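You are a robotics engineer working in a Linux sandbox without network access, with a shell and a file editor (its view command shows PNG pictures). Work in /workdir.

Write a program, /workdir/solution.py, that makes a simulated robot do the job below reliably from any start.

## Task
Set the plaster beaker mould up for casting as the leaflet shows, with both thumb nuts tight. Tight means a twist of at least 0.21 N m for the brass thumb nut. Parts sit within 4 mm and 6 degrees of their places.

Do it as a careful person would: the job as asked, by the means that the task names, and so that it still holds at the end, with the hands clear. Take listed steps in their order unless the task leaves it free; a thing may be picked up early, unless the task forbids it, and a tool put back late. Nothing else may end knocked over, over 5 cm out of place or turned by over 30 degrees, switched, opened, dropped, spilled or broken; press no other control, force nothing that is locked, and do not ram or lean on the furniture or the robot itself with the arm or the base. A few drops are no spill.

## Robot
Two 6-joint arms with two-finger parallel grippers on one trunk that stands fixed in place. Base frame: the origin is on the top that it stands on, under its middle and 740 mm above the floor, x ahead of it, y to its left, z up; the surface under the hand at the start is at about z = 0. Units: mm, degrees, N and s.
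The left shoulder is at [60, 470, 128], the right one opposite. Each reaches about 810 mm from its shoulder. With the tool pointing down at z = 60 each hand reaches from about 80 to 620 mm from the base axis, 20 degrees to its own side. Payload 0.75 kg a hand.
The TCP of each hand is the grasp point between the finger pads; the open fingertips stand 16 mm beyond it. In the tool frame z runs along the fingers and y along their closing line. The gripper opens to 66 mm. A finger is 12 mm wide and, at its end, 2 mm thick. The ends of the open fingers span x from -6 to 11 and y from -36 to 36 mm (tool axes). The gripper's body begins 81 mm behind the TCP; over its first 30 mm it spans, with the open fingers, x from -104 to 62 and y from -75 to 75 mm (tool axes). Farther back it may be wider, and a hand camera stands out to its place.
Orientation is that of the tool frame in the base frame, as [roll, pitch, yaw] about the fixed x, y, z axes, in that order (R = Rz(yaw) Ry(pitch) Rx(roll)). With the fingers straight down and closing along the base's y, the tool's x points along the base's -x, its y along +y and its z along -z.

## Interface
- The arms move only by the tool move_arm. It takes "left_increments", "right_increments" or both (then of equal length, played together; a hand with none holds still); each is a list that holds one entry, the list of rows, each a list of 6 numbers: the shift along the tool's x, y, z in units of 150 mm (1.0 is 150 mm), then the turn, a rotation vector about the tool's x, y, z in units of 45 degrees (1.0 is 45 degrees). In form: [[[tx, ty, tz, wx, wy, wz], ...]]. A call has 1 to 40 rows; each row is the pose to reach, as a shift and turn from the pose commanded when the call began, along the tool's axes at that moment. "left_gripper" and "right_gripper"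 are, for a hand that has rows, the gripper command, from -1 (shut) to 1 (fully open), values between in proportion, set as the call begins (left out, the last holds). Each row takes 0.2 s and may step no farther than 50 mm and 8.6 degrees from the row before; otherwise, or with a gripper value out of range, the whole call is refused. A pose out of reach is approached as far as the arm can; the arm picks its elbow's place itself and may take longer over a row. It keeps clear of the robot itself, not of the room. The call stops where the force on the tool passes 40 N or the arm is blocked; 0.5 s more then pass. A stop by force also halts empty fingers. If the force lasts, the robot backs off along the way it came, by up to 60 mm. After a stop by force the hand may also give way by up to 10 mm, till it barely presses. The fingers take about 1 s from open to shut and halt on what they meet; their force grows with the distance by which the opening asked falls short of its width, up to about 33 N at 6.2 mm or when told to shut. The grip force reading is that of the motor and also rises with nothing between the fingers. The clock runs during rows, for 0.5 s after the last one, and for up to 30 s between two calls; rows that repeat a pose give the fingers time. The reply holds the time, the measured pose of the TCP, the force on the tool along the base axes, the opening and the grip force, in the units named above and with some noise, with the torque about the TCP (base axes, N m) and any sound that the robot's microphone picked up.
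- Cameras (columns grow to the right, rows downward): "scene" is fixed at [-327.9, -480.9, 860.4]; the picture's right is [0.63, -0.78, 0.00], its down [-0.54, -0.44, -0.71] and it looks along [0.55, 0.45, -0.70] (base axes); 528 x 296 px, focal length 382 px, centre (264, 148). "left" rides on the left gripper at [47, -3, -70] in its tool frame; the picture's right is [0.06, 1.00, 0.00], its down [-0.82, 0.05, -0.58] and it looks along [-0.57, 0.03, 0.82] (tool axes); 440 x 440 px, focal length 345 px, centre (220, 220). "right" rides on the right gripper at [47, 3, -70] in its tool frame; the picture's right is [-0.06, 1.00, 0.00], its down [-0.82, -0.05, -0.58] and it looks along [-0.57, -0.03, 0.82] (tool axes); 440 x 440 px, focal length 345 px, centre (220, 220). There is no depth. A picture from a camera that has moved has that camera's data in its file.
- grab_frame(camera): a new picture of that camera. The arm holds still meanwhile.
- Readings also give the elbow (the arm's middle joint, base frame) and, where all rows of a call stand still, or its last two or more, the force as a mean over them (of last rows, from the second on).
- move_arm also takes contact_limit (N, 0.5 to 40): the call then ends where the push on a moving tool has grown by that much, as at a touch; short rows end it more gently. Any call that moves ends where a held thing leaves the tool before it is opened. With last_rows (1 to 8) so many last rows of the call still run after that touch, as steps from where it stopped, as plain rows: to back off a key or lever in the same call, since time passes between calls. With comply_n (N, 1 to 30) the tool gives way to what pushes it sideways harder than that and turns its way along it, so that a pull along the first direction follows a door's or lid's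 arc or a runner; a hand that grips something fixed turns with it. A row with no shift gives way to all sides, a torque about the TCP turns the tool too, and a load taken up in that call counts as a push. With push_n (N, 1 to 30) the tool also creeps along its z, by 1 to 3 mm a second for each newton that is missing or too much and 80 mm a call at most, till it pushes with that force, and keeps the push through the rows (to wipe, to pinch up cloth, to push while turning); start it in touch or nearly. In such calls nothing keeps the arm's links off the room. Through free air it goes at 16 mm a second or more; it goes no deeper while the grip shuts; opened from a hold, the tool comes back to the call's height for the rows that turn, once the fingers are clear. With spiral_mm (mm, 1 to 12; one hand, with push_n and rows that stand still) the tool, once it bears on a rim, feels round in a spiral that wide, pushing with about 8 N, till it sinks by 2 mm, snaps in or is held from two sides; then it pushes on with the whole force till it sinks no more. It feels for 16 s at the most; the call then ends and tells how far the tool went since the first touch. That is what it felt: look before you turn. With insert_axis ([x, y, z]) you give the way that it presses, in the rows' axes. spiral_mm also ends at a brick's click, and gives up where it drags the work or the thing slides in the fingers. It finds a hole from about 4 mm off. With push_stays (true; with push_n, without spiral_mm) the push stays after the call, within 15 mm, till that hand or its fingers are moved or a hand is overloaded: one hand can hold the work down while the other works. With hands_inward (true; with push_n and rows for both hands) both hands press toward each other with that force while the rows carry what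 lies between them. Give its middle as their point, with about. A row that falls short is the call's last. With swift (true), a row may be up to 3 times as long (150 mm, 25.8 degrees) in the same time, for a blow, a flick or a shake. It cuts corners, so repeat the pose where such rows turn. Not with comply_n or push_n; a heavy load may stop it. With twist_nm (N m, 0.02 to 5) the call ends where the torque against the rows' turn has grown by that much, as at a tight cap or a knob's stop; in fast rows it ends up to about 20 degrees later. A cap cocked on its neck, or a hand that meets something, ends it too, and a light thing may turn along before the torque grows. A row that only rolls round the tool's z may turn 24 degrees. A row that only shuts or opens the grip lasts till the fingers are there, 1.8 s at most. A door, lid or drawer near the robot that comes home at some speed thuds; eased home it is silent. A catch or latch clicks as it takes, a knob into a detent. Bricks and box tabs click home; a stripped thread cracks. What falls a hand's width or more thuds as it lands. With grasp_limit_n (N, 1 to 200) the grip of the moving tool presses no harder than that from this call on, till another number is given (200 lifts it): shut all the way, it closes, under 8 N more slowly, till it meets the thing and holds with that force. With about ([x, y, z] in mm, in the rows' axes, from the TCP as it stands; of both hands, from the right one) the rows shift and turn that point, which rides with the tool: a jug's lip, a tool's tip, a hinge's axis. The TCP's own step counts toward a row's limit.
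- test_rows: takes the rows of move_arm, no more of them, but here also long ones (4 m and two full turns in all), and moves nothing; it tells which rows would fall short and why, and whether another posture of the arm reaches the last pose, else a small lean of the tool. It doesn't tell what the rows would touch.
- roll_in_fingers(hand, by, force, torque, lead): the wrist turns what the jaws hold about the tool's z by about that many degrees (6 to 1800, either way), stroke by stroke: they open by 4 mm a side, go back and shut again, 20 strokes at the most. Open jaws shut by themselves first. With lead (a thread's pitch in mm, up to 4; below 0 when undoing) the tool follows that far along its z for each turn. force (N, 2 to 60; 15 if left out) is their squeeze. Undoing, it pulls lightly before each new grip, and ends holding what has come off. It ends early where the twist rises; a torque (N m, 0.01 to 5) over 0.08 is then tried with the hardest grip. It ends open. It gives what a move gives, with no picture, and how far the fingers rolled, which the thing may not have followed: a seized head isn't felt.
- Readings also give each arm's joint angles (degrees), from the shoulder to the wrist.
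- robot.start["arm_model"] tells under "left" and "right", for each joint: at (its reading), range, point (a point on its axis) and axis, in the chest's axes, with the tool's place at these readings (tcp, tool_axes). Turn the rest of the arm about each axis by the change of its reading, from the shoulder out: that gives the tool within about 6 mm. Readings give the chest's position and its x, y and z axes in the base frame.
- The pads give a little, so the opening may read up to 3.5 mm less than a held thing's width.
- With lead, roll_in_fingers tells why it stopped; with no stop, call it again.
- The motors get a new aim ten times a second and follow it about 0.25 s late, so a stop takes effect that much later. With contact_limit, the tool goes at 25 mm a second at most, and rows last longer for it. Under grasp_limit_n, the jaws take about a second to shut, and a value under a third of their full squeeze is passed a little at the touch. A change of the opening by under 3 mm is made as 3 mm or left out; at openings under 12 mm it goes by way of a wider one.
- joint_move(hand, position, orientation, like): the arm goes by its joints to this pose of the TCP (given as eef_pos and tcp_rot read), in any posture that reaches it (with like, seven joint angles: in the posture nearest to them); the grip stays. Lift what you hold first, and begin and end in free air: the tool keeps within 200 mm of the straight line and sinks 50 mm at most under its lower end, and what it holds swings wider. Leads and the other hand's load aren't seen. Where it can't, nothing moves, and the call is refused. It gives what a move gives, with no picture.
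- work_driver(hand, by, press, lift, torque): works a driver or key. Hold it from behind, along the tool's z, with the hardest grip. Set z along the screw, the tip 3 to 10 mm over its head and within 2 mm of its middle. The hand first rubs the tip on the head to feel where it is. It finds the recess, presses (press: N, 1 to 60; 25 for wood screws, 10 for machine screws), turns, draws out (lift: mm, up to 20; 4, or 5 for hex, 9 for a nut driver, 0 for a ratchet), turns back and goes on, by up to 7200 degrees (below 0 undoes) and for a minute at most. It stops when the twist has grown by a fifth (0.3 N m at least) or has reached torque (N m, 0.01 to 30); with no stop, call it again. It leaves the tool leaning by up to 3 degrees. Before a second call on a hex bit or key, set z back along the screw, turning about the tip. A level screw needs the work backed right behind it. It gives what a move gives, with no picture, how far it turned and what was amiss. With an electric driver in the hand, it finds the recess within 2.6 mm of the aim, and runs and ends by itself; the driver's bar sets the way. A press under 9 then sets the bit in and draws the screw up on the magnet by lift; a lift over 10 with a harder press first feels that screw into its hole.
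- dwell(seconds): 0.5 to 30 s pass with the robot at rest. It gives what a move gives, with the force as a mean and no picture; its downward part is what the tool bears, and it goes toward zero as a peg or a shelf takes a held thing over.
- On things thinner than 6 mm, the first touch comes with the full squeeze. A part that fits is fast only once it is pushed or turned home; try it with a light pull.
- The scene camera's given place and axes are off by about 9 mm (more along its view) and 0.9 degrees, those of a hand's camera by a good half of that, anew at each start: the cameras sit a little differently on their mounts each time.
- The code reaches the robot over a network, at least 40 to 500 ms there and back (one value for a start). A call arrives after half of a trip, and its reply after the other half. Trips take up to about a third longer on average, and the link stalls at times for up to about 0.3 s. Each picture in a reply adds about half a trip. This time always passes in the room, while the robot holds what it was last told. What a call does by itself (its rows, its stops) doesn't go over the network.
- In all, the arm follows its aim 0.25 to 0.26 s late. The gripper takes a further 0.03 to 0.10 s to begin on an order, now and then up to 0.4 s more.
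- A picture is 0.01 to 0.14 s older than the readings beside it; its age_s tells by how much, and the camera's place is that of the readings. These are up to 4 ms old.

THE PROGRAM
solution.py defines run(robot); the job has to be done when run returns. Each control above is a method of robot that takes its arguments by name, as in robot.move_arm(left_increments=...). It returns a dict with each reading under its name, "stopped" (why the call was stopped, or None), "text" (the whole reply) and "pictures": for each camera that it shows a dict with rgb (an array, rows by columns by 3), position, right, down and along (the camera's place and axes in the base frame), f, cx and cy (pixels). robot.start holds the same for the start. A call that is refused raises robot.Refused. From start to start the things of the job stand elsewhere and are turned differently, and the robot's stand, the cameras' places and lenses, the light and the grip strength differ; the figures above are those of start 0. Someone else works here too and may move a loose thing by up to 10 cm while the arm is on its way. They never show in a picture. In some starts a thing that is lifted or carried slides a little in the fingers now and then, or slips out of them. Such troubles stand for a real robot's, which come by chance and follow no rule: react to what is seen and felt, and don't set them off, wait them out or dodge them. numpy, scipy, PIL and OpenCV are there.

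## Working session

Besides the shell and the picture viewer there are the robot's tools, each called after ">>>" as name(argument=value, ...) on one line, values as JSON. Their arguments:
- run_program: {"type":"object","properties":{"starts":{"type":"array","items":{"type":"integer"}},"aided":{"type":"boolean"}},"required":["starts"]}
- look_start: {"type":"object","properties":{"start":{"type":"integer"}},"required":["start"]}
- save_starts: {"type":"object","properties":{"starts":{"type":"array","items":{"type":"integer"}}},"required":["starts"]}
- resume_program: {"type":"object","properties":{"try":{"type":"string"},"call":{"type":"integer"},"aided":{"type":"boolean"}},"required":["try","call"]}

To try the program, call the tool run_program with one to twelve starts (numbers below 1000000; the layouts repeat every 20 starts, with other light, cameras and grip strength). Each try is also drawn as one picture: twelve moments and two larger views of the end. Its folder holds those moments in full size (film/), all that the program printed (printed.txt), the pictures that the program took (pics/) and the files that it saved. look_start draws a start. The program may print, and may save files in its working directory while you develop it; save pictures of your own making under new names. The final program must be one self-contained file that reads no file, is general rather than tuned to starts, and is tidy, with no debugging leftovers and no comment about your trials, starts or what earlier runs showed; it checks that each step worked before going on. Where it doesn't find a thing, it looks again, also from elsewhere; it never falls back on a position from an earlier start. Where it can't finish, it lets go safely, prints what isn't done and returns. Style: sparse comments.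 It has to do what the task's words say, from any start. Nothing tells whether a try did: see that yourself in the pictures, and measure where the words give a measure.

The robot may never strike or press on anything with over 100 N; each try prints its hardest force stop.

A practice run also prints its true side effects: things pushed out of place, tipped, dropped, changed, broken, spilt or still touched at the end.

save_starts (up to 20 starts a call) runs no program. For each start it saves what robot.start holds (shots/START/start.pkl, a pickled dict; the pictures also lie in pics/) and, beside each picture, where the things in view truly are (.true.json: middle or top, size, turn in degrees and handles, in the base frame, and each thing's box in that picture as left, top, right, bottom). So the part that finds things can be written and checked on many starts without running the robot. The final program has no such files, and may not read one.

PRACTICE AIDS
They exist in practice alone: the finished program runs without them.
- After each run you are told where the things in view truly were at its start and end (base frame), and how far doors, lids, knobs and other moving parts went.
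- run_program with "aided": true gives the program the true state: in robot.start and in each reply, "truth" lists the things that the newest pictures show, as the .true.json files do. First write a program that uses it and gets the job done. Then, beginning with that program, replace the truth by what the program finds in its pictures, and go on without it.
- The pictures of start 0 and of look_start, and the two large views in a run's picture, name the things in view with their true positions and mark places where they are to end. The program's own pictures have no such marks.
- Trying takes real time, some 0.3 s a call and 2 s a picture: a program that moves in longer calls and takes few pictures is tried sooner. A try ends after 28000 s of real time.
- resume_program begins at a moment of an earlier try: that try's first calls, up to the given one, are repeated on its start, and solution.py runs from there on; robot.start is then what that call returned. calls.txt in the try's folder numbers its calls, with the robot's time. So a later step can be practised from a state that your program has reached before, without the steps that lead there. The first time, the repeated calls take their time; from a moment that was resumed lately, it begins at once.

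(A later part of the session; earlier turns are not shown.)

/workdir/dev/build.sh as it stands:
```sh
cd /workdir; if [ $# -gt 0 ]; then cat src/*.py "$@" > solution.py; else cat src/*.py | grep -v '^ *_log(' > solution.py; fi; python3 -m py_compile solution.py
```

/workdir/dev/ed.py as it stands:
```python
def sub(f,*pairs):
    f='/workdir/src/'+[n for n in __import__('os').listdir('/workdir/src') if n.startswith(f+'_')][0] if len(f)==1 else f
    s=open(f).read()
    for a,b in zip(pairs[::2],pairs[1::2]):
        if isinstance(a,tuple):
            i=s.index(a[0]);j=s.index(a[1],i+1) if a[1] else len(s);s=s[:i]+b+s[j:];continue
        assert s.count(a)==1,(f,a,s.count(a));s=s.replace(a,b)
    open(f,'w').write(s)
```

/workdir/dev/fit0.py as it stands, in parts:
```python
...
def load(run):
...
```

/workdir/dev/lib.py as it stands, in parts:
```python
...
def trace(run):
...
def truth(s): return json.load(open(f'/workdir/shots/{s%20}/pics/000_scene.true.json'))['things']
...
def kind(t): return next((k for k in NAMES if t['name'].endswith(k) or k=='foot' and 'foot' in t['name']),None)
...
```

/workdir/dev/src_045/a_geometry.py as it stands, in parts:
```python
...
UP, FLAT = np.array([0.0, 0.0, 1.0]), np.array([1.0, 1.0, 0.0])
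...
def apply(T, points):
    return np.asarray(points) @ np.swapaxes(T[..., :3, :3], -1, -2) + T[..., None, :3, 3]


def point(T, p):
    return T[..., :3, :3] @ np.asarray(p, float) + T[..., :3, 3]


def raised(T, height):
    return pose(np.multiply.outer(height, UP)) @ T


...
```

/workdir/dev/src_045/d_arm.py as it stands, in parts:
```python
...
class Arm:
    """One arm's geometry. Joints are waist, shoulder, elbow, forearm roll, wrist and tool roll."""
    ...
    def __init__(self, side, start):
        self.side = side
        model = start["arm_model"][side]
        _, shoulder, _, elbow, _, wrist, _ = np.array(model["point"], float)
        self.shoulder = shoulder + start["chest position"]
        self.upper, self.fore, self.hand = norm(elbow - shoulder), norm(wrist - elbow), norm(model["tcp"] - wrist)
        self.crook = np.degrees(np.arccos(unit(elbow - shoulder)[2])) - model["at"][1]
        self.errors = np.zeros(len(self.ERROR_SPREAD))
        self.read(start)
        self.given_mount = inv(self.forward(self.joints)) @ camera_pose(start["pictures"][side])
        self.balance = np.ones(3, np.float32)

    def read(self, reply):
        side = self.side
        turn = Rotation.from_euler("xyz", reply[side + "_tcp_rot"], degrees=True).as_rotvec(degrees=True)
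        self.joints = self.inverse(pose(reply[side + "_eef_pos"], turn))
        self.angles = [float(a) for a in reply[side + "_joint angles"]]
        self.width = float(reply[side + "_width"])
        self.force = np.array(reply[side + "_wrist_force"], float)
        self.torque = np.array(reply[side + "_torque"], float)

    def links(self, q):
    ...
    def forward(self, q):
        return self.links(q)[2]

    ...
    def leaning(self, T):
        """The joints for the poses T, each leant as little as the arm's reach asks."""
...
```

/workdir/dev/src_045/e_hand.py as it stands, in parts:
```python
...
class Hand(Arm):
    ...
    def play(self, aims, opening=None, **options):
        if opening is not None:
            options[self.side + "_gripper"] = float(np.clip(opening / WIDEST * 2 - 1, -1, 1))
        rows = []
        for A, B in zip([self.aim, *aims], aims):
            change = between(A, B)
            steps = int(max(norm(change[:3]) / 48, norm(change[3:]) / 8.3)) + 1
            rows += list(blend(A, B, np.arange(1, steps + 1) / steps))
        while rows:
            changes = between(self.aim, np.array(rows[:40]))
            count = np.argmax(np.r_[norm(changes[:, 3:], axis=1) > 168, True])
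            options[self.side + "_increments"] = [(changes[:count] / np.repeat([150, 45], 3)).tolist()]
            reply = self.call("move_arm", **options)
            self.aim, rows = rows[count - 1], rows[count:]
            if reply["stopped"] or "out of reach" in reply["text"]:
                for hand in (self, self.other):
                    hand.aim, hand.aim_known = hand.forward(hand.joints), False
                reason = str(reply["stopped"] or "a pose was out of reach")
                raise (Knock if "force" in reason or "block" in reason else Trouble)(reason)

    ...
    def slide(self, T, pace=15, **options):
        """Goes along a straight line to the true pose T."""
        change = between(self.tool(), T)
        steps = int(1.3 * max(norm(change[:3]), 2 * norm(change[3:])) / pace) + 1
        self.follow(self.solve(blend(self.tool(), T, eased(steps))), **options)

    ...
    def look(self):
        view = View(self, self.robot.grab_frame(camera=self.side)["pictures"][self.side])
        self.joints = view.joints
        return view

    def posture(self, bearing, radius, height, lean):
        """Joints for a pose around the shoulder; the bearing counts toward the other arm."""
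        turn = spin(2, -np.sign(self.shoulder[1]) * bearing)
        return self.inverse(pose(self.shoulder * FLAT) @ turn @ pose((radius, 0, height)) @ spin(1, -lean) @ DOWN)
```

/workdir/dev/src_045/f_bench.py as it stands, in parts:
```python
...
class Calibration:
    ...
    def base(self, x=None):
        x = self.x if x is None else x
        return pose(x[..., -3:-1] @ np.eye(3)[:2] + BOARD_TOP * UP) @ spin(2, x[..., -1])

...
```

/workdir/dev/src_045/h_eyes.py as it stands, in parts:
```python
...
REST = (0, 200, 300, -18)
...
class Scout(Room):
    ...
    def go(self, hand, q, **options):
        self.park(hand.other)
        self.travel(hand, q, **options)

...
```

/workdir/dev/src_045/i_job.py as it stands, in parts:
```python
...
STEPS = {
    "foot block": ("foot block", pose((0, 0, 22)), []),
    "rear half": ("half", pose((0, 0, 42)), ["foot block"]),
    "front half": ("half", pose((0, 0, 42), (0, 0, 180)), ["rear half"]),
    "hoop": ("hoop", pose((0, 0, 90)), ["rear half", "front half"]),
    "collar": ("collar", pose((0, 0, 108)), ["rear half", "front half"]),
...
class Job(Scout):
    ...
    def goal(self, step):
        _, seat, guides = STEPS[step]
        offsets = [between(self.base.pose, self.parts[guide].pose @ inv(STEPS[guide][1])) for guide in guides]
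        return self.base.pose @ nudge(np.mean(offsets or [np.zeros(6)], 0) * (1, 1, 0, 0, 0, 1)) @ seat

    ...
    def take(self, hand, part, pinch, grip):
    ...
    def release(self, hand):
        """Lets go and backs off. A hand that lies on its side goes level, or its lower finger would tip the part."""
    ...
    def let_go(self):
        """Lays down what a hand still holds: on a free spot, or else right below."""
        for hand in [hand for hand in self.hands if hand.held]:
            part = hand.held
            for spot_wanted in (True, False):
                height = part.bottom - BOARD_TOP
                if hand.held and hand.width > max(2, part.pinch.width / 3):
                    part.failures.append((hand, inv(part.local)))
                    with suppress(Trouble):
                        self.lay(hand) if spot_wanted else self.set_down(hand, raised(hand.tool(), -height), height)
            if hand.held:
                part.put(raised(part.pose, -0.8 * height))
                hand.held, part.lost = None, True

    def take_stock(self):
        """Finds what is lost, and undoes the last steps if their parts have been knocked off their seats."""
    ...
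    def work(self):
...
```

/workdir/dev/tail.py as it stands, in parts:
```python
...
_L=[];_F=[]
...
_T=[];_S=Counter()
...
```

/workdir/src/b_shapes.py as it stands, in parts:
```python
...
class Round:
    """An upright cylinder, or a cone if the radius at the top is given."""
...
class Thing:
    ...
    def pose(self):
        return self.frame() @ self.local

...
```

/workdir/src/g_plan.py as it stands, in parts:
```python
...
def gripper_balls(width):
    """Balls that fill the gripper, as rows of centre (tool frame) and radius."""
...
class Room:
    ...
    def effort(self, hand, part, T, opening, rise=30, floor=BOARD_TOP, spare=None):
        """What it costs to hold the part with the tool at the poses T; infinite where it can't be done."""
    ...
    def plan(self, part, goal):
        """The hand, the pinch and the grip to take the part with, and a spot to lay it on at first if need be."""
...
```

```bash
cd /workdir; python3 - <<'E'
exec(open('/workdir/dev/ed.py').read())
sub('d','''        self.width = float(reply[side + "_width"])
''','''        self.width, self.squeeze = float(reply[side + "_width"]), float(reply[side + "_grasp_force"])
''')
sub('i','if hand.held and hand.width > max(2, part.pinch.width / 3):','if hand.held and hand.width > max(2, part.pinch.width / 3) and hand.squeeze > 2:')
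E
python3 - <<'E'
import pickle,glob
# grasp force readings while a part is held
for f in sorted(glob.glob('/workdir/runs/041_*/trace.pkl')):
    L=[r for n,k,r in pickle.load(open(f,'rb'))];K=[k for n,k,r in pickle.load(open(f,'rb'))];low=[];tot=0
    for h in('left','right'):
        shut=0
        for i,(r,k) in enumerate(zip(L,K)):
            if h+'_gripper' in k:shut=int(k[h+'_gripper']<-.99)
            if shut and isinstance(r,dict) and h+'_width' in r and r[h+'_width']>2:
                shut+=1;tot+=1
                if shut>3 and r[h+'_grasp_force']<4:low.append((i,r[h+'_width'],r[h+'_grasp_force']))
    print(f[14:26],tot,low[:5])
E
grep -n "DONE second" runs/041_start12[13]/log.txt; python3 dev/log.py 041_start123 905 916 | cut -c1-100 | head -20; cat dev/tail.py | head -60
```

```text
041_start121 475 []
041_start122 491 []
041_start123 561 []
041_start124 553 []
041_start125 461 []
041_start128 476 []
041_start129 575 [(176, 4.8, 0.1)]
041_start131 509 []
041_start135 37 []
041_start147 574 []
runs/041_start121/log.txt:182:924 DONE second nut
runs/041_start123/log.txt:152:913 DONE second nut
905 r turn/tighten [425.  -24.6 187.5] t24 F [11.3  9.6  3.7] Tz 0.12 w 27.0 31.9  
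906 r turn/tighten [424.8 -24.6 187.7] t24 F [8.9 6.7 3. ] Tz 0.33 w 27.0 31.9  
907 r turn/tighten [424.7 -24.6 187.7] t24 F [6.8 5.8 1.9] Tz 0.37 w 27.0 31.8  
908 r turn/tighten [424.5 -24.5 187.6] t24 F [8.3 6.6 3.8] Tz 0.5 w 27.0 32.2  
909 r relax/tighten [424.5 -24.6 187.5] t24 F [1.8 1.4 0.6] Tz 0.03 w 27.0 32.1  
910 r grip/tighten [423.9 -25.2 187.2] t24 F [-2.7 -3.1 -2.6] Tz -0.05 w 44.1 0.1  
911 r swing/travel [422.8 -26.2 203. ] t24 F [-5.8 -7.2 -3.6] Tz 0.03 w 44.1 0.1  
912 r swing/travel [407.1 -74.  251.9] t20 F [4.3 5.2 1.9] Tz -0.05 w 66.1 0.0  
913 pic
914 r swing/travel [ 454.9 -198.6  160.5] t3 F [-6.5 -4.2 -2.8] Tz -0.02 w 66.1 0.1  
915 pic
916 r swing/travel [ 450.7 -198.4  105.6] t6 F [1.1 1.6 2.6] Tz 0.01 w 66.1 0.1  

import pickle as _pk, time as _tm, traceback as _tb
_L=[];_F=[]
class _Rec:
    def __init__(s,robot):
        s._r=robot;s.start=robot.start;s.Refused=robot.Refused;_L.append(('start',{},s._slim(robot.start)))
    def _slim(s,r):
        r=dict(r)
        if r.get('pictures'): r['pictures']={k:{a:b for a,b in p.items() if a!='rgb'} for k,p in r['pictures'].items()}
        return r
    def __getattr__(s,name):
        f=getattr(s._r,name)
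        def g(**kw):
            import sys;fr=sys._getframe(1);who=[]
            while fr and fr.f_code.co_name!='run': who.append(fr.f_code.co_name);fr=fr.f_back
            try: r=f(**kw)
            except s.Refused as e:
                _L.append((name,kw,str(e)));raise
            _L.append((name,kw,dict(s._slim(r),who=who)));return r
        return g
def _wrap(cls,name,after):
    f=getattr(cls,name)
    def w(*a,**k):
        r=f(*a,**k);after(r,*a);return r
    setattr(cls,name,w)
def _sn(shape): return next(k for k,v in globals().items() if v is shape)
def _fit(tag,f):
    if f is None: _F.append(dict(tag=tag,n=len(_L)-1,shape=None));return
    _F.append(dict(tag=tag,n=len(_L)-1,shape=_sn(f.shape),pose=f.pose,guess=f.guess,q=f.quality,support=f.support,count=f.count,x=f.x,doubt=f.doubt,cal=_J[0].calibration.x.copy(),caldoubt=_J[0].calibration.doubt.copy(),level=_J[0].level,
        balance=[h.balance for h in _J[0].hands],things=[(_sn(t.shape),t.pose) for t in _J[0].things],views=[(v.n,v.width) for v,b,s in f.views]))
def _who():
    import sys;n=sys._getframe(3).f_code.co_name;return sys._getframe(4).f_code.co_name if n=="track" else n
_J=[]
_wrap(View,'__init__',lambda r,s,*a:setattr(s,'n',len(_L)-1))
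_wrap(Scout,'__init__',lambda r,s,*a:_J.append(s))
_wrap(Scout,'refit',lambda r,*a:_fit(_who(),r))
_wrap(Calibration,'see_base',lambda r,*a:_fit('base',r))
_T=[];_S=Counter()
def _log(*a,loud=0,fit=None):
    t=' '.join(map(str,a));_T.append('%d %s'%(len(_L)-1,t));_S[(t.split() or [''])[0]]+=1
    if fit:_fit(t.split()[0],fit)
    if t.startswith('DONE'):print('%s@%d p%d l%d s%d|'%(t[5:9],len(_L),_S['plan'],_S['low'],_S['saw']),end='');_S.clear()
    if loud:print('<%d %s>'%(len(_L)-1,t),end='')
def _why():
    t=str(__import__("sys").exc_info()[1]);return '!','slip' if 'left the tool' in t else t[:70]
_run=run
def run(robot):
    try: _run(_Rec(robot))
    except Exception: print(*[f"{f.name}:{f.lineno}" for f in _tb.extract_tb(__import__("sys").exc_info()[2])][2:],_tb.format_exc().strip().split("\n")[-1][:200])
    finally: open('log.txt','w').write('\n'.join(_T)+'\n');_pk.dump(_L,open('trace.pkl','wb'));_pk.dump(_F,open('fits.pkl','wb'))
```

```bash
cd /workdir; cat > /tmp/t.py <<'E'
def test(J):
    p=J.parts['funnel'];J.done|=set(STEPS)-{'funnel'};J.look_round=lambda:0
    def tr(h,t):
        h.look();print(t,[(x['centre'],x['tilt']) for x in _L[-1][2]['truth'] if x['name']=='slip funnel'],end=' ')
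    for x,y in [(0,27),(20,-27),(-35,28),(-10,-29),(30,30),(0,-26)]:
        J.done.discard('funnel');J.tries.clear()
        try:
            h,pinch,grip,spot=J.plan(p,J.goal('funnel'));J.take(h,p,pinch,grip)
            T=J.goal('funnel')@pose((x,y,24))@p.kind.twins@inv(p.local);T=T[J.effort(h,p,T,66,10,spare=0).argmin()]
            J.go(h,h.leaning(raised(T,15)));h.slide(T);J.release(h);p.lost=True
            J.take_stock();print('rel',point(inv(J.base.pose),p.middle).round(),(inv(J.base.pose)@p.pose)[:3,2].round(1),end='')
            n=len(_T);J.work();print([t.split(' ',2)[2] for t in _T[n:] if ' plan ' in t],end='');tr([h for h in J.hands if abs(h.joints-h.posture(*REST)).max()>10][0],'end');print()
        except Trouble as e:print('TROUBLE',e);J.let_go();p.lost=True;J.take_stock()
E
python3 dev/resume.py 041_start121 924 /tmp/t.py
```

```text
(no output)
```

>>> resume_program(try="041_start121", call=924, aided=true)

```text
start 121: the program ran to its end; ended at 3258 s after 610 calls; force stops 0; side effects: none; picture: runs/048_start121/film.png
truly, at the start (base frame, mm): mould clamp base middle [281.0, 10.0, 101.0], turned -169.0 degrees; plaster foot block middle [401.0, 339.0, 29.0], turned 103.0 degrees; plaster mould half middle [302.0, 315.0, 50.0], turned -90.0 degrees; plaster mould half middle [119.0, 285.0, 38.0], turned -87.0 degrees; mould hoop middle [336.0, -332.0, 21.0], turned -102.0 degrees; plaster pouring collar middle [425.0, 200.0, 28.0], turned -90.0 degrees; wooden clamp bar middle [214.0, -297.0, 18.0], turned 73.0 degrees; slip funnel middle [467.0, -66.0, 39.0], turned 74.0 degrees; brass thumb nut middle [279.0, -134.0, 21.0], turned 135.0 degrees; brass thumb nut middle [319.0, -236.0, 21.0], turned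 -103.0 degrees; mould board middle [325.0, 25.0, 6.0], turned -90.0 degrees; wooden funnel ring middle [415.0, -150.0, 24.0], turned -90.0 degrees; mould leaflet middle [590.0, 295.0, 133.0], turned -90.0 degrees
truly, at the end (base frame, mm): mould clamp base middle [282.0, 8.0, 101.0], turned -169.0 degrees; plaster foot block middle [283.0, 8.0, 50.0], turned 11.0 degrees; plaster mould half middle [288.0, -13.0, 91.0], turned -168.0 degrees; plaster mould half middle [279.0, 30.0, 91.0], turned 12.0 degrees; mould hoop middle [284.0, 8.0, 112.0], turned 12.0 degrees; plaster pouring collar middle [284.0, 8.0, 137.0], turned -123.0 degrees; wooden clamp bar middle [283.0, 8.0, 159.0], turned -169.0 degrees; slip funnel middle [231.0, 354.0, 31.0], turned 50.0 degrees; brass thumb nut middle [369.0, 25.0, 174.0], turned 40.0 degrees; brass thumb nut middle [196.0, -8.0, 174.0], turned -80.0 degrees; orange t-shirt middle [309.0, 571.0, 35.0], its own corners (two of the hem, then the upper outer ends) [[229.0, 576.0, 2.0], [306.0, 595.0, 2.0], [326.0, 471.0, 1.0], [249.0, 643.0, 3.0]], the middle of its top edge [402.0, 519.0, 2.0], 18% lying open; mould leaflet middle [590.0, 295.0, 133.0], turned -90.0 degrees; mould board middle [325.0, 24.0, 6.0], turned -90.0 degrees; wooden funnel ring middle [415.0, -150.0, 24.0], turned -90.0 degrees
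<39 found [325 -77  44] 98>rel [-26.  87.  32.] [ 0.4  0.9 -0.1]funn@97 p2 l1 s1|['right lean 32 relay 5', 'right lean 6 ']end [([282.0, 7.0, 172.0], 0)] 
<127 found [276 132  39] 179>rel [ -14. -127.   27.] [ 0. -0. -1.]<169 found [347 196  33] 70>funn@203 p2 l1 s1|['left lean 23 relay 96', 'left lean 40 ']end [([283.0, 8.0, 172.0], 0)] 
TROUBLE a place is out of the left arm's reach
<238 found [393 246  41] 1><286 found [237 351  33] 68>rel [ -14. -350.   21.] [-0.1 -0.9  0.4]<290 ! a pose was out of reach><306 found [238 351  33] 68><309 ! a pose was out of reach><325 found [238 351  33] 68><328 ! a pose was out of reach><344 found [237 351  33] 68><347 ! a pose was out of reach><363 found [238 351  33] 68><366 ! a pose was out of reach><382 found [238 351  33] 68><385 ! a pose was out of reach><401 found [238 351  33] 68><404 ! a pose was out of reach><420 found [238 351  33] 68><423 ! a pose was out of reach><439 found [238 352  33] 69><442 ! a pose was out of reach><458 found [238 351  33] 68><461 ! a pose was out of reach><477 found [238 351  33] 68><480 ! a pose was out of reach><496 found [238 351  33] 68><499 ! a pose was out of reach><515 found [238 351  33] 68><518 ! a pose was out of reach><534 found [238 351  33] 68><537 ! a pose was out of reach><553 found [238 351  33] 68><556 ! a pose was out of reach>TROUBLE the funnel can't be brought home
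<572 found [238 351  33] 68>TROUBLE a pose was out of reach
<591 found [238 351  33] 68>TROUBLE a pose was out of reach
<610 found [238 351  33] 68>
```

```bash
cd /workdir; sed -n 45,110p src/d_arm.py; cat > /tmp/o.py <<'E'
exec(open('/workdir/dev/lib.py').read())
L=pickle.load(open('/workdir/runs/048_start121/trace.pkl','rb'))
a=Arm('left',L[0][2])
print(np.round(L[0][2]['arm_model']['left']['range']).tolist())
for i in range(286,292):
    n,k,r=L[i]
    if 'left_width' in r:a.read(r);print(i,r['who'][2:6],a.joints,r['left_joint angles'],[l[:260] for l in r['text'].split('\n') if 'reach' in l])
E
python3 /tmp/o.py; grep -n "plan" runs/048_start121/log.txt | sed -n 5,9p
```

```text
    def inverse(self, T):
        w = T[..., :3, 3] - self.hand * T[..., :3, 2] - self.shoulder
        span = norm(w, axis=-1)
        waist = np.degrees(np.arctan2(w[..., 1], w[..., 0]))
        slant = np.arccos(w[..., 2] / span)
        upper, fore = (np.degrees(slant + s * np.arccos(np.clip((a * a + span ** 2 - b * b) / (2 * a * span), -1, 1)))
                       for s, a, b in ((-1, self.upper, self.fore), (1, self.fore, self.upper)))
        M = np.swapaxes(spin(2, waist) @ spin(1, fore), -1, -2) @ T
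        hand = np.degrees([np.arctan2(M[..., 1, 2], M[..., 0, 2]), np.arccos(np.clip(M[..., 2, 2], -1, 1)),
                           np.arctan2(M[..., 2, 1], -M[..., 2, 0])])
        return np.stack([waist, upper - self.crook, fore - upper + self.crook, *hand], -1)

    def misreading(self, q, errors):
        upper, fore = np.sin(np.radians(q[..., 1] + self.crook)), np.sin(np.radians(q[..., 1] + q[..., 2]))
        return errors[..., :6] + (errors[..., 12] * (upper + 0.7 * fore - 1))[..., None] * np.eye(6)[1] \
            + (errors[..., 13] * (fore - 1))[..., None] * np.eye(6)[2]

    def mount(self, errors=None):
        return self.given_mount @ nudge((self.errors if errors is None else errors)[..., 6:12])

    def stand(self, errors):
        return pose(self.shoulder) @ nudge(errors[..., 14:]) @ pose(-self.shoulder)

    def tool(self, q=None, errors=None):
        """Where the tool truly is at the joint readings q."""
        q, errors = self.joints if q is None else q, self.errors if errors is None else errors
        return self.stand(errors) @ self.forward(q + self.misreading(q, errors))

    def camera(self, q, errors=None):
        return self.tool(q, errors) @ self.mount(errors)

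    def solve(self, T):
        """The joint readings at which the tool truly is at T."""
        q = self.inverse(inv(self.stand(self.errors)) @ T)
        return q - self.misreading(q, self.errors)

    def reaches(self, q, spare=0):
        return ((q >= self.LOWEST + spare * np.array([1, 1, 4, 1, 1, 1])) & (q <= self.HIGHEST - spare)).all(-1)

    def limited(self, q):
        return np.clip(q, self.LOWEST, self.HIGHEST)

    def strain(self, q):
        """Grows as the joints near their ends."""
        return (np.maximum(0, 2 - np.minimum(q - self.LOWEST, self.HIGHEST - q) / 10) ** 2).sum(-1)

    def bearing(self, place):
        way = place - self.shoulder
        return spin(2, np.degrees(np.arctan2(way[..., 1], way[..., 0])))

    def leaning(self, T):
        """The joints for the poses T, each leant as little as the arm's reach asks."""
        leans = np.array(sorted(range(-30, 52, 3), key=abs)).reshape(-1, *[1] * (T.ndim - 2))
        pivot = pose(point(T, (0, 0, 20))) @ self.bearing(T[..., :3, 3])
        q = self.solve(pivot @ spin(1, -leans) @ inv(pivot) @ T)
        excess = abs(q - self.limited(q)).sum(-1)
        costs = 0.3 * abs(leans) + excess + 100 * (excess > 0)
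        return self.limited(np.take_along_axis(q, costs.argmin(0)[None, ..., None], 0)[0])


[[-175.0, 175.0], [-104.0, 70.0], [0.0, 0.0], [2.0, 178.0], [-175.0, 175.0], [-105.0, 126.0], [-175.0, 175.0]]
287 ['follow', 'swing', 'travel', 'go'] [ 17.83  -9.45 140.53 -34.24  86.43  83.25] [-17.8, -9.4, 0.0, 140.5, 34.2, 86.4, -83.3] []
288 ['follow', 'swing', 'travel', 'go'] [ 27.34 -15.85 147.88 -40.18  87.11 139.1 ] [-27.4, -15.8, 0.0, 147.9, 40.1, 87.0, -139.2] []
290 ['follow', 'swing', 'travel', 'go'] [ 27.14 -10.36 149.95 -40.84  81.64 144.86] [-27.1, -10.3, 0.0, 149.8, 40.8, 81.6, -144.9] ["left hand out of reach, approached as far as the arm can: row 3 (row 3: the arm would meet the robot's body; short by 9.0 mm and 0.0 degrees)"]
291 ['follow', 'swing', 'travel', 'go'] [ -53.69    1.28   88.88  -23.19   64.77 -107.12] [53.6, 1.3, 0.0, 88.9, 23.3, 64.7, 106.9] []
44:286 plan left lean 56 
49:306 plan left lean 56 
54:325 plan left lean 56 
59:344 plan left lean 56 
64:363 plan left lean 55 
```

```bash
cd /workdir; cat > /tmp/o.py <<'E'
exec(open('/workdir/dev/lib.py').read())
import re
Q=[];seen=set()
for f in sorted(glob.glob('/workdir/runs/0[234]*/trace.pkl')):
    L=pickle.load(open(f,'rb'))
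    try:A={h:Arm(h,L[0][2]) for h in('left','right')}
    except Exception:continue
    for i,(n,k,r) in enumerate(L):
        if n=='move_arm' and isinstance(r,dict):
            h='left' if 'left_increments' in k else 'right';a=A[h]
            if r[h+'_joint angles'][3]>135 or 'out of reach' in r['text']:
                a.read(r);e,w,T=a.links(a.joints);row=np.r_[a.joints,norm((w-a.shoulder)[:2]),w[2],norm((T[:3,3]-a.shoulder)[:2]),T[2,3]].round()
                if 'out of reach' in r['text']:
                    key=(f,tuple((a.joints/10).round()))
                    if key not in seen:seen.add(key);print(f[14:26],i,h[0],row,re.findall(r'\(row \d+: ([^)]*)',r['text'])[:1])
                else:Q.append(row)
Q=np.array(Q);print(len(Q));print(np.unique(Q[np.argsort(-Q[:,2])[:40]][::5],axis=0))
E
python3 /tmp/o.py; grep -n "^TRUNK\|^COLUMN" src/b_shapes.py
```

```text
024_start0/t 1352 l [ 23. -16. 138.   6.  81.  76. 227. 274. 152.  91.] ["the arm would meet the robot's body; short by 6.0 mm and 2.0 degrees"]
048_start121 290 l [ 27. -10. 150. -41.  82. 145. 199. 205. 166.  86.] ["the arm would meet the robot's body; short by 9.0 mm and 0.0 degrees"]
048_start121 442 l [ 27. -11. 150. -41.  82. 147. 199. 207. 166.  89.] ["the arm would meet the robot's body; short by 11.0 mm and 0.0 degrees"]
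523
[[-66. -26. 147.   9.  69. -26. 178. 272. 150.  77.]
 [-66. -22. 150.  10.  62. -27. 178. 245. 150.  50.]
 [-65. -30. 150.  17.  41. -45. 162. 266. 230.  81.]
 [-47. -32. 149.  -2.  49. -36. 161. 278. 209.  85.]
 [-46. -32. 148.  -2.  49. -36. 161. 279. 210.  86.]
 [ 27. -15. 147. -40.  87. 137. 202. 231. 165. 111.]
 [ 27. -15. 148. -40.  87. 137. 200. 231. 164. 111.]
 [ 27. -15. 148. -40.  87. 139. 199. 231. 164. 111.]]
173:TRUNK = Shape(None, [Round(64, (0, 140)), Round(48, (0, 900))])
174:COLUMN = Shape(None, [Round(75, (0, 170))])
```

```bash
cd /workdir; cat > /tmp/o.py <<'E'
exec(open('/workdir/dev/lib.py').read())
Q=[];B=gripper_balls(66)
for f in sorted(glob.glob('/workdir/runs/0[234]*/trace.pkl')):
    L=pickle.load(open(f,'rb'))
    try:A={h:Arm(h,L[0][2]) for h in('left','right')}
    except Exception:continue
    for i,(n,k,r) in enumerate(L):
        if n=='move_arm' and isinstance(r,dict):
            h='left' if 'left_increments' in k else 'right';a=A[h]
            if norm((r[h+'_eef_pos']-a.shoulder)[:2])<240 and r[h+'_eef_pos'][2]<280:
                a.read(r);p=apply(a.forward(a.joints),B[:,:3])-a.shoulder*FLAT;d=norm(p[:,:2],axis=1)-B[:,3];k=d.argmin()
                Q.append(np.r_[d[k],p[k,2],B[k,:3],a.joints,'out of reach' in r['text']].round())
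Q=np.array(Q);Q=Q[np.argsort(Q[:,0])];_,k=np.unique((Q[:,[0,1,10,11]]/(8,30,30,1)).round(),axis=0,return_index=True);print(Q[np.sort(k)][:16])
E
python3 /tmp/o.py
```

```text
[[  29.  360.    0.    0. -200.  -65.  -59.  144.   -5.   79.    4.    0.]
 [  63.  399.    0.    0. -200.  -29.  -50.  134.  -11.   83.  -42.    0.]
 [  66.  392.    0.    0. -200.  -36.  -49.  135.    1.   79.   -4.    0.]
 [  70.  385.    0.    0. -200.  -36.  -48.  136.    1.   77.   -4.    0.]
 [  75.  364.    0.    0. -200.   40.  -47.  140.   32.   77.    6.    0.]
 [  77.  379.    0.    0. -200.  -88.  -47.  136.   42.   66.   89.    0.]
 [  77.  299.  -10.  -60.  -87.  128.  -38.  126.  -16.   98.  130.    0.]
 [  78.  228.   50.    0.  -81.  -36.  -32.  139.   -6.   90.   13.    0.]
 [  79.  172.  -10.  -60.  -87.   28.  -16.  148.  -40.   87.  142.    0.]
 [  81.  392.    0.    0. -200.   -2.  -46.  133.  -41.   77.  -86.    0.]
 [  81.  150.  -10.  -60.  -87.   27.  -11.  150.  -41.   82.  147.    1.]
 [  83.  164.   10.  -60.  -87.   27.  -16.  148.  -40.   87.  135.    0.]
 [  85.  149.  -10.  -60.  -87.   27.   -9.  150.  -41.   81.  141.    1.]
 [  85.  165.   10.  -60.  -87.   26.  -14.  147.  -40.   88.  133.    0.]
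 [  86.  240.   50.    0.  -81.  -74.  -42.  138.   21.   82.  -28.    0.]
 [  86.  133.   10.  -60.  -87.   26.   -8.  149.  -41.   81.  140.    1.]]
```

```bash
cd /workdir; python3 - <<'E'
exec(open('/workdir/dev/ed.py').read())
sub('b','Round(75, (0, 170))','Round(84, (0, 170))')
sub('d','''        """Grows as the joints near their ends."""
        return (np.maximum(0, 2 - np.minimum(q - self.LOWEST, self.HIGHEST - q) / 10) ** 2).sum(-1)
''','''        """Grows as the joints near their ends, or postures in which the arm was held up."""
        ends = np.maximum(0, 2 - np.minimum(q - self.LOWEST, self.HIGHEST - q) / 10) ** 2
        return ends.sum(-1) + sum(15 * (abs(q - balk).max(-1) < 20) for balk in self.balks)
''','''        self.errors = np.zeros(len(self.ERROR_SPREAD))
''','''        self.errors, self.balks = np.zeros(len(self.ERROR_SPREAD)), []
''')
sub('e','''                raise (Knock if''','''                self.balks += [] if "held thing" in reason else [self.joints]
                raise (Knock if''')
E
grep -n "strain" src/*.py | cut -c1-80; grep -n -B3 -A3 "^2[0-3][0-9] " runs/048_start121/log.txt | cut -c1-110 | head -24; python3 dev/log.py 048_start121 204 222 | cut -c1-70
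```

```text
src/d_arm.py:87:    def strain(self, q):
src/g_plan.py:212:            costs[able] = np.where(gap > 1, 30 / np.maximum(ga
src/i_job.py:298:            angle, strained = 0, 0
src/i_job.py:299:            while angle < sweep and strained < 5 and pinch.widt
src/i_job.py:301:                stride = 4 if strained else 45 if room > 3.8 el
src/i_job.py:304:                strained = strained + 1 if twist > 0.1 or strai
src/i_job.py:305:                twists += [twist] * (strained > 0)
src/i_job.py:312:            if angle < sweep and not strained or len(twists) > 
30-197 held 0.97 0.5 [ 0.  -0.2  0.  -0.3 -0.1 -0. ]
31-197 review bar 0.86 31 [ 0.  -0.1 -0.5  0.  -0.2  0.1]
32-197 low [0.8 0.3] [-0.8  0.2  0.   0.4  0.3  0.8]
33:202 review bar 0.88 190 [-0.6  0.6 -1.5  0.3 -0.   0.1]
34:202 saw 0.96 [ 0.2 -0.5] 
35:202 DONE funnel
36:213 held 0.97 0.5 [-0.  -0.2 -0.1 -0.  -0.1 -0. ]
37:238 hunt 0.82/3
38:238 found [393 246  41] 1
39:238 review second nut 0.93 109 [-0.3  0.  -0.2  0.   0.2  0. ]
40-248 held 0.97 0.5 [ 0.2 -0.2  0.  -0.1 -0.1  0. ]
41-286 hunt 0.59/3
42-286 found [237 351  33] 68
204 l swing/travel [283.7   6.9 292. ] t12 F [-3.5  9.4 -6.7] Tz 0.04 
205 pic
206 l swing/travel [284.2   4.6 237.7] t6 F [ 0.8 -1.5  1.4] Tz 0.0 w 
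207 pic
208 l slide/take [284.6   4.1 230.5] t6 F [  5.3 -12.2   3.4] Tz 0.02 
209 l slide/take [286.    1.6 204.4] t6 F [  4.7 -10.3   4.3] Tz 0.03 
210 l grip/take [286.4   1.7 204.3] t6 F [ 3.  -7.3  2.1] Tz -0.04 w 5
211 l grip/take [286.4   1.7 204.3] t6 F [ 3.5 -8.1  2.1] Tz 0.01 w 55
212 l slide/lift [286.    1.9 230. ] t6 F [-4.7  9.5 -4.2] Tz -0.04 w 
213 pic
214 l swing/travel [323.8 -16.8 243.4] t15 F [  6.1 -11.9   4.6] Tz 0.
215 l swing/travel [395.5 247.4  93.9] t6 F [ 6.1 -5.2 -0.4] Tz -0.01 
216 l slide/set_down [394.2 245.7  79.4] t6 F [1.3 0.2 2.3] Tz -0.01 w
217 l lower/set_down [394.  245.8  77.6] t6 F [ 0.7 -0.5  3.1] Tz -0.0
218 l lower/set_down [393.7 245.9  74.8] t6 F [ 0.1 -1.3  2.8] Tz 0.03
219 l lower/set_down [394.3 245.9  72.4] t6 F [-0.3 -1.   4.9] Tz 0.08
220 l lower/set_down [394.8 245.8  72. ] t6 F [ 0.1 -1.3 11.6] Tz 0.03
221 l lower/set_down [395.5 246.4  71.2] t6 F [-0.6 -1.3 11.1] Tz 0.08
222 l relax/release [395.4 246.3  70.8] t7 F [-1.5  0.7 -0.7] Tz -0.01
```

```bash
cd /workdir; timeout 560 python3 dev/plan.py 2>&1 | cut -c1-150 | tail -22; python3 dev/resume.py 041_start121 924 /tmp/t.py
```

```text
0 foo L0 hal L6 hal L0 hoo R0 col L0 bar R12 nut R6/r0:180 nut R0(0)L0/l0:180 fun R18 15s 0.3
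1 foo L0 hal L6 hal L0 hoo R0 col L0 bar R6 nut R0/r0:180 nut R24/l12:120 fun R12 10s 0.3
2 foo L0 hal L6 hal L0 hoo R24 col L0 bar L24 nut L12/l0:180 nut R18/l0:180 fun L30 16s 0.2
3 foo L6 hal L0(0)R12 hal L6 hoo R0 col L12 bar R6 nut R0/r0:180 nut R24/r30:90 fun R6 9s 0.3
4 foo L0 hal L6 hal L12 hoo R12 col L0 bar R36 nut R36/l24:90 nut R12/l0:180 fun R30 15s 0.2
5 foo L0 hal L6 hal L0 hoo R0(0)L0 col L0 bar L18 nut L6/l0:180 nut R0(0)L0/l0:180 fun R0(0)L0 30s 0.2
6 foo L0 hal L6 hal L0 hoo R0 col L0 bar R12 nut R6/r0:180 nut R36/l0:180 fun R18 15s 0.2
7 foo L0 hal L6 hal L0 hoo R12 col L0 bar R0(0)L12 nut R18/l0:180 nut R36/l24:90 fun R30 10s 0.2
8 foo L0 hal L6 hal L0 hoo R12 col L0 bar R12 nut L12/r0:180 nut R42/l0:180 fun R24 12s 0.3
9 foo L0 hal L6 hal L0 hoo R24 col R24 bar R24 nut L18/r18:90 nut R0(0)L6/l0:180 fun R36 37s 0.2
10 foo L0 hal L6 hal L0 hoo R18 col L0 bar R24 nut L30/l0:180 nut R12/l12:120 fun L30 8s 0.3
11 foo L0 hal L6 hal L0 hoo R0 col L0 bar R6(0)L6 nut R18/r18:90 nut R12/l0:180 fun R24 9s 0.3
12 foo L0 hal L6 hal L6 hoo R0 col L0 bar R0 nut L0/l0:180 nut R0/r0:180 fun R6 9s 0.2
13 foo L0 hal L6 hal L6 hoo R0 col L0 bar R12 nut R18/l24:90 nut R0/l0:180 fun R12 10s 0.3
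14 foo L12 hal L24 hal L6 hoo R0 col L12 bar R6 nut R6/r0:180 nut R30/l6:180 fun R12 7s 0.3
15 foo L0 hal L6 hal L0 hoo R0(0)L0 col L24 bar R0(0)L0 nut R0(0)L0/l0:180 nut R0(0)L6/l6:120 fun R0(0)L0 52s 0.1
16 foo L0 hal L6 hal L6 hoo R6 col L0 bar R18 nut L24/l0:180 nut R6/l0:180 fun R18 10s 0.2
17 foo L0 hal L6 hal L0 hoo R6 col L0 bar R12 nut L24/r0:180 nut R0(0)L0/l0:180 fun R24 16s 0.2
18 foo L0 hal L6 hal  hoo R6 col L0 bar R12 nut L24/r0:180 nut R36/l0:180 fun L12 14s 0.2
19 foo L0 hal L6 hal L0 hoo R0 col L0 bar L30 nut R12/r18:90 nut R12/l0:180 fun R12 9s 0.2
```

>>> resume_program(try="041_start121", call=924, aided=true)

```text
start 121: the program ran to its end; ended at 2250 s after 219 calls; force stops 0; side effects: none; picture: runs/049_start121/film.png
truly, at the start (base frame, mm): mould clamp base middle [281.0, 10.0, 101.0], turned -169.0 degrees; plaster foot block middle [401.0, 339.0, 29.0], turned 103.0 degrees; plaster mould half middle [302.0, 315.0, 50.0], turned -90.0 degrees; plaster mould half middle [119.0, 285.0, 38.0], turned -87.0 degrees; mould hoop middle [336.0, -332.0, 21.0], turned -102.0 degrees; plaster pouring collar middle [425.0, 200.0, 28.0], turned -90.0 degrees; wooden clamp bar middle [214.0, -297.0, 18.0], turned 73.0 degrees; slip funnel middle [467.0, -66.0, 39.0], turned 74.0 degrees; brass thumb nut middle [279.0, -134.0, 21.0], turned 135.0 degrees; brass thumb nut middle [319.0, -236.0, 21.0], turned -103.0 degrees; mould board middle [325.0, 25.0, 6.0], turned -90.0 degrees; wooden funnel ring middle [415.0, -150.0, 24.0], turned -90.0 degrees; mould leaflet middle [590.0, 295.0, 133.0], turned -90.0 degrees
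truly, at the end (base frame, mm): mould clamp base middle [282.0, 8.0, 101.0], turned -169.0 degrees; plaster foot block middle [283.0, 8.0, 50.0], turned 11.0 degrees; plaster mould half middle [288.0, -13.0, 91.0], turned -168.0 degrees; plaster mould half middle [279.0, 30.0, 91.0], turned 12.0 degrees; mould hoop middle [284.0, 8.0, 112.0], turned 12.0 degrees; plaster pouring collar middle [284.0, 8.0, 137.0], turned -123.0 degrees; wooden clamp bar middle [283.0, 8.0, 159.0], turned -169.0 degrees; slip funnel middle [-16.0, 332.0, 20.0], turned 88.0 degrees; brass thumb nut middle [369.0, 25.0, 174.0], turned 40.0 degrees; brass thumb nut middle [196.0, -8.0, 174.0], turned -80.0 degrees; orange t-shirt middle [317.0, 565.0, 32.0], its own corners (two of the hem, then the upper outer ends) [[228.0, 575.0, 3.0], [308.0, 594.0, 2.0], [326.0, 471.0, 1.0], [249.0, 643.0, 3.0]], the middle of its top edge [402.0, 518.0, 2.0], 18% lying open; wooden funnel ring middle [415.0, -150.0, 24.0], turned -90.0 degrees
TROUBLE stopped in row 6 (right hand): the held thing left the tool; the commanded pose is now the measured one
<35 found [467 -74  41] 0><66 found [302 146  31] 69>rel [ -43. -137.   19.] [0.8 0.5 0.4]funn@102 p1 l1 s1|['right lean 45 ']end [([281.0, 8.0, 172.0], 0)] 
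TROUBLE a place is out of the left arm's reach
<138 found [392 246  41] 1>TROUBLE the funnel is not in sight
test:2011 take_stock:1948 relocate:1532 <run_path>.Trouble: the funnel is not in sight
```

```bash
cd /workdir; cat dev/plan.py; cat > /tmp/o.py <<'E'
exec(open('/workdir/dev/lib.py').read())
L=pickle.load(open('/workdir/runs/049_start121/trace.pkl','rb'))
print([(i,np.round(r['left_eef_pos']).tolist()) for i,(n,k,r) in enumerate(L) if 'left_eef_pos' in r and r['left_eef_pos'][1]>380 and r['left_eef_pos'][2]<230])
print([(t['name'][-8:],t['centre'],t['yaw']) for t in truth(18) if 'half' in t['name'] or 'base' in t['name']])
E
python3 /tmp/o.py
```

```text
exec(open('/workdir/dev/lib.py').read())
NM={'foot':'foot block','slip funnel':'funnel'}
class Rb: pass
def room_of(s):
    r=Rb();r.start=pickle.load(open(f'/workdir/shots/{s}/start.pkl','rb'));H=[Hand(r,h) for h in('left','right')]
    R=Job(H);tr=truth(s);bd=[t for t in tr if 'board' in t['name']][0]['centre'];R.things=[R.base]+list(R.parts.values())
    for t in tr:
        c=np.array(t['centre']);k=kind(t)
        if 'clamp base' in t['name']: R.calibration.x[-3:]=*c[:2],t['yaw'];R.level+=list(apply(R.base.pose,PLATE.inner)[:,:2])
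        elif 'leaflet' in t['name']: R.things.append(Thing(LEAFLET,pose(c-(96,0,133))@spin(1,27)))
        elif k:
            d=c[:2]-bd[:2];o=abs(d)-(160,370);i=o.argmax();out=np.zeros(3);out[i]=np.sign(d[i])
            T=pose(c,np.cross(UP,out)*t['tilt'])@spin(2,t['yaw'])@pose(-NAMES[k].middle)
            if k=='ring':R.things.append(Thing(RING,T))
            else: next(p for p in R.parts.values() if p.lost and p.name==NM.get(k,k)).found(T)
            if t['tilt']<3 and T[2,3]>8:R.level.append(c[:2])
    return R
def px(p):return tuple(np.int32([(500-p[1])*.45,(620-p[0])*.45]))
if __name__=='__main__':
  I=[]
  for s in range(20):
    R=room_of(s);o=[];t0=time.time();tr=0;im=np.full((280,450,3),255,np.uint8)
    for t in R.besides():
        for p in apply(t.pose,t.shape.creases[:,:3]):cv2.circle(im,px(p),0,(0,0,0))
    for st,p in R.parts.items():
        txt='';g=R.goal(st)
        try:
            for _ in range(4*(not p.lost)):
                h,pi,G,spot=R.plan(p,g);txt+='%s%d'%(h.side[0].upper(),round(tilt(G@DOWN)))
                if spot is None:
                    h.joints=h.solve(raised(p.pose@G,26));h.held=p;h.width=pi.width;p.put(raised(p.pose,26),h.tool)
                    c=R.seating(h,p,g,G)[:,0];t1=time.time();legs=R.route(h,h.leaning(raised(g@p.kind.twins[c.argmin()]@G,p.kind.entry+22)));tr=max(tr,time.time()-t1)
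                    Q=np.vstack([l for l in legs if len(l)]);P=(h.tool(Q)@p.local)[:,:3,3]
                    if not h.reaches(Q,-3).all() or abs(np.diff(Q,axis=0)).max()>40:txt+='BAD'
                    for a,b in zip(P,P[1:]):cv2.line(im,px(a),px(b),(0,170,0) if b[2]<50 else (0,140,255) if b[2]<100 else (0,0,255),1,cv2.LINE_AA)
                    break
                txt+='(%d)'%tilt(spot);p.put(spot)
        except Trouble as e: txt+='FAIL'+str(e)[:12]
        for h in R.hands:h.held=None
        p.found(g)
        if p.shape is NUT:
            try:h,G,sw=R.plan_strokes(p);txt+='/%s%d:%d'%(h.side[0],round(tilt(G@DOWN)),sw)
            except Trouble:txt+='/FAIL'
        o.append(p.name[:3]+' '+txt)
    print(s,' '.join(o),'%ds %.1f'%(time.time()-t0,tr),flush=True);I.append(im)
  mont(I[:9],3)
[(67, [294.0, 443.0, 151.0]), (173, [227.0, 441.0, 222.0]), (181, [204.0, 525.0, 181.0]), (183, [154.0, 622.0, 141.0]), (185, [204.0, 612.0, 117.0]), (186, [222.0, 605.0, 116.0]), (206, [227.0, 441.0, 223.0]), (214, [200.0, 576.0, 164.0]), (216, [193.0, 678.0, 117.0]), (218, [101.0, 646.0, 118.0])]
[('amp base', [315.0, 35.0, 101.0], -89.0), ('uld half', [286.0, 325.0, 50.0], -89.0)]
```

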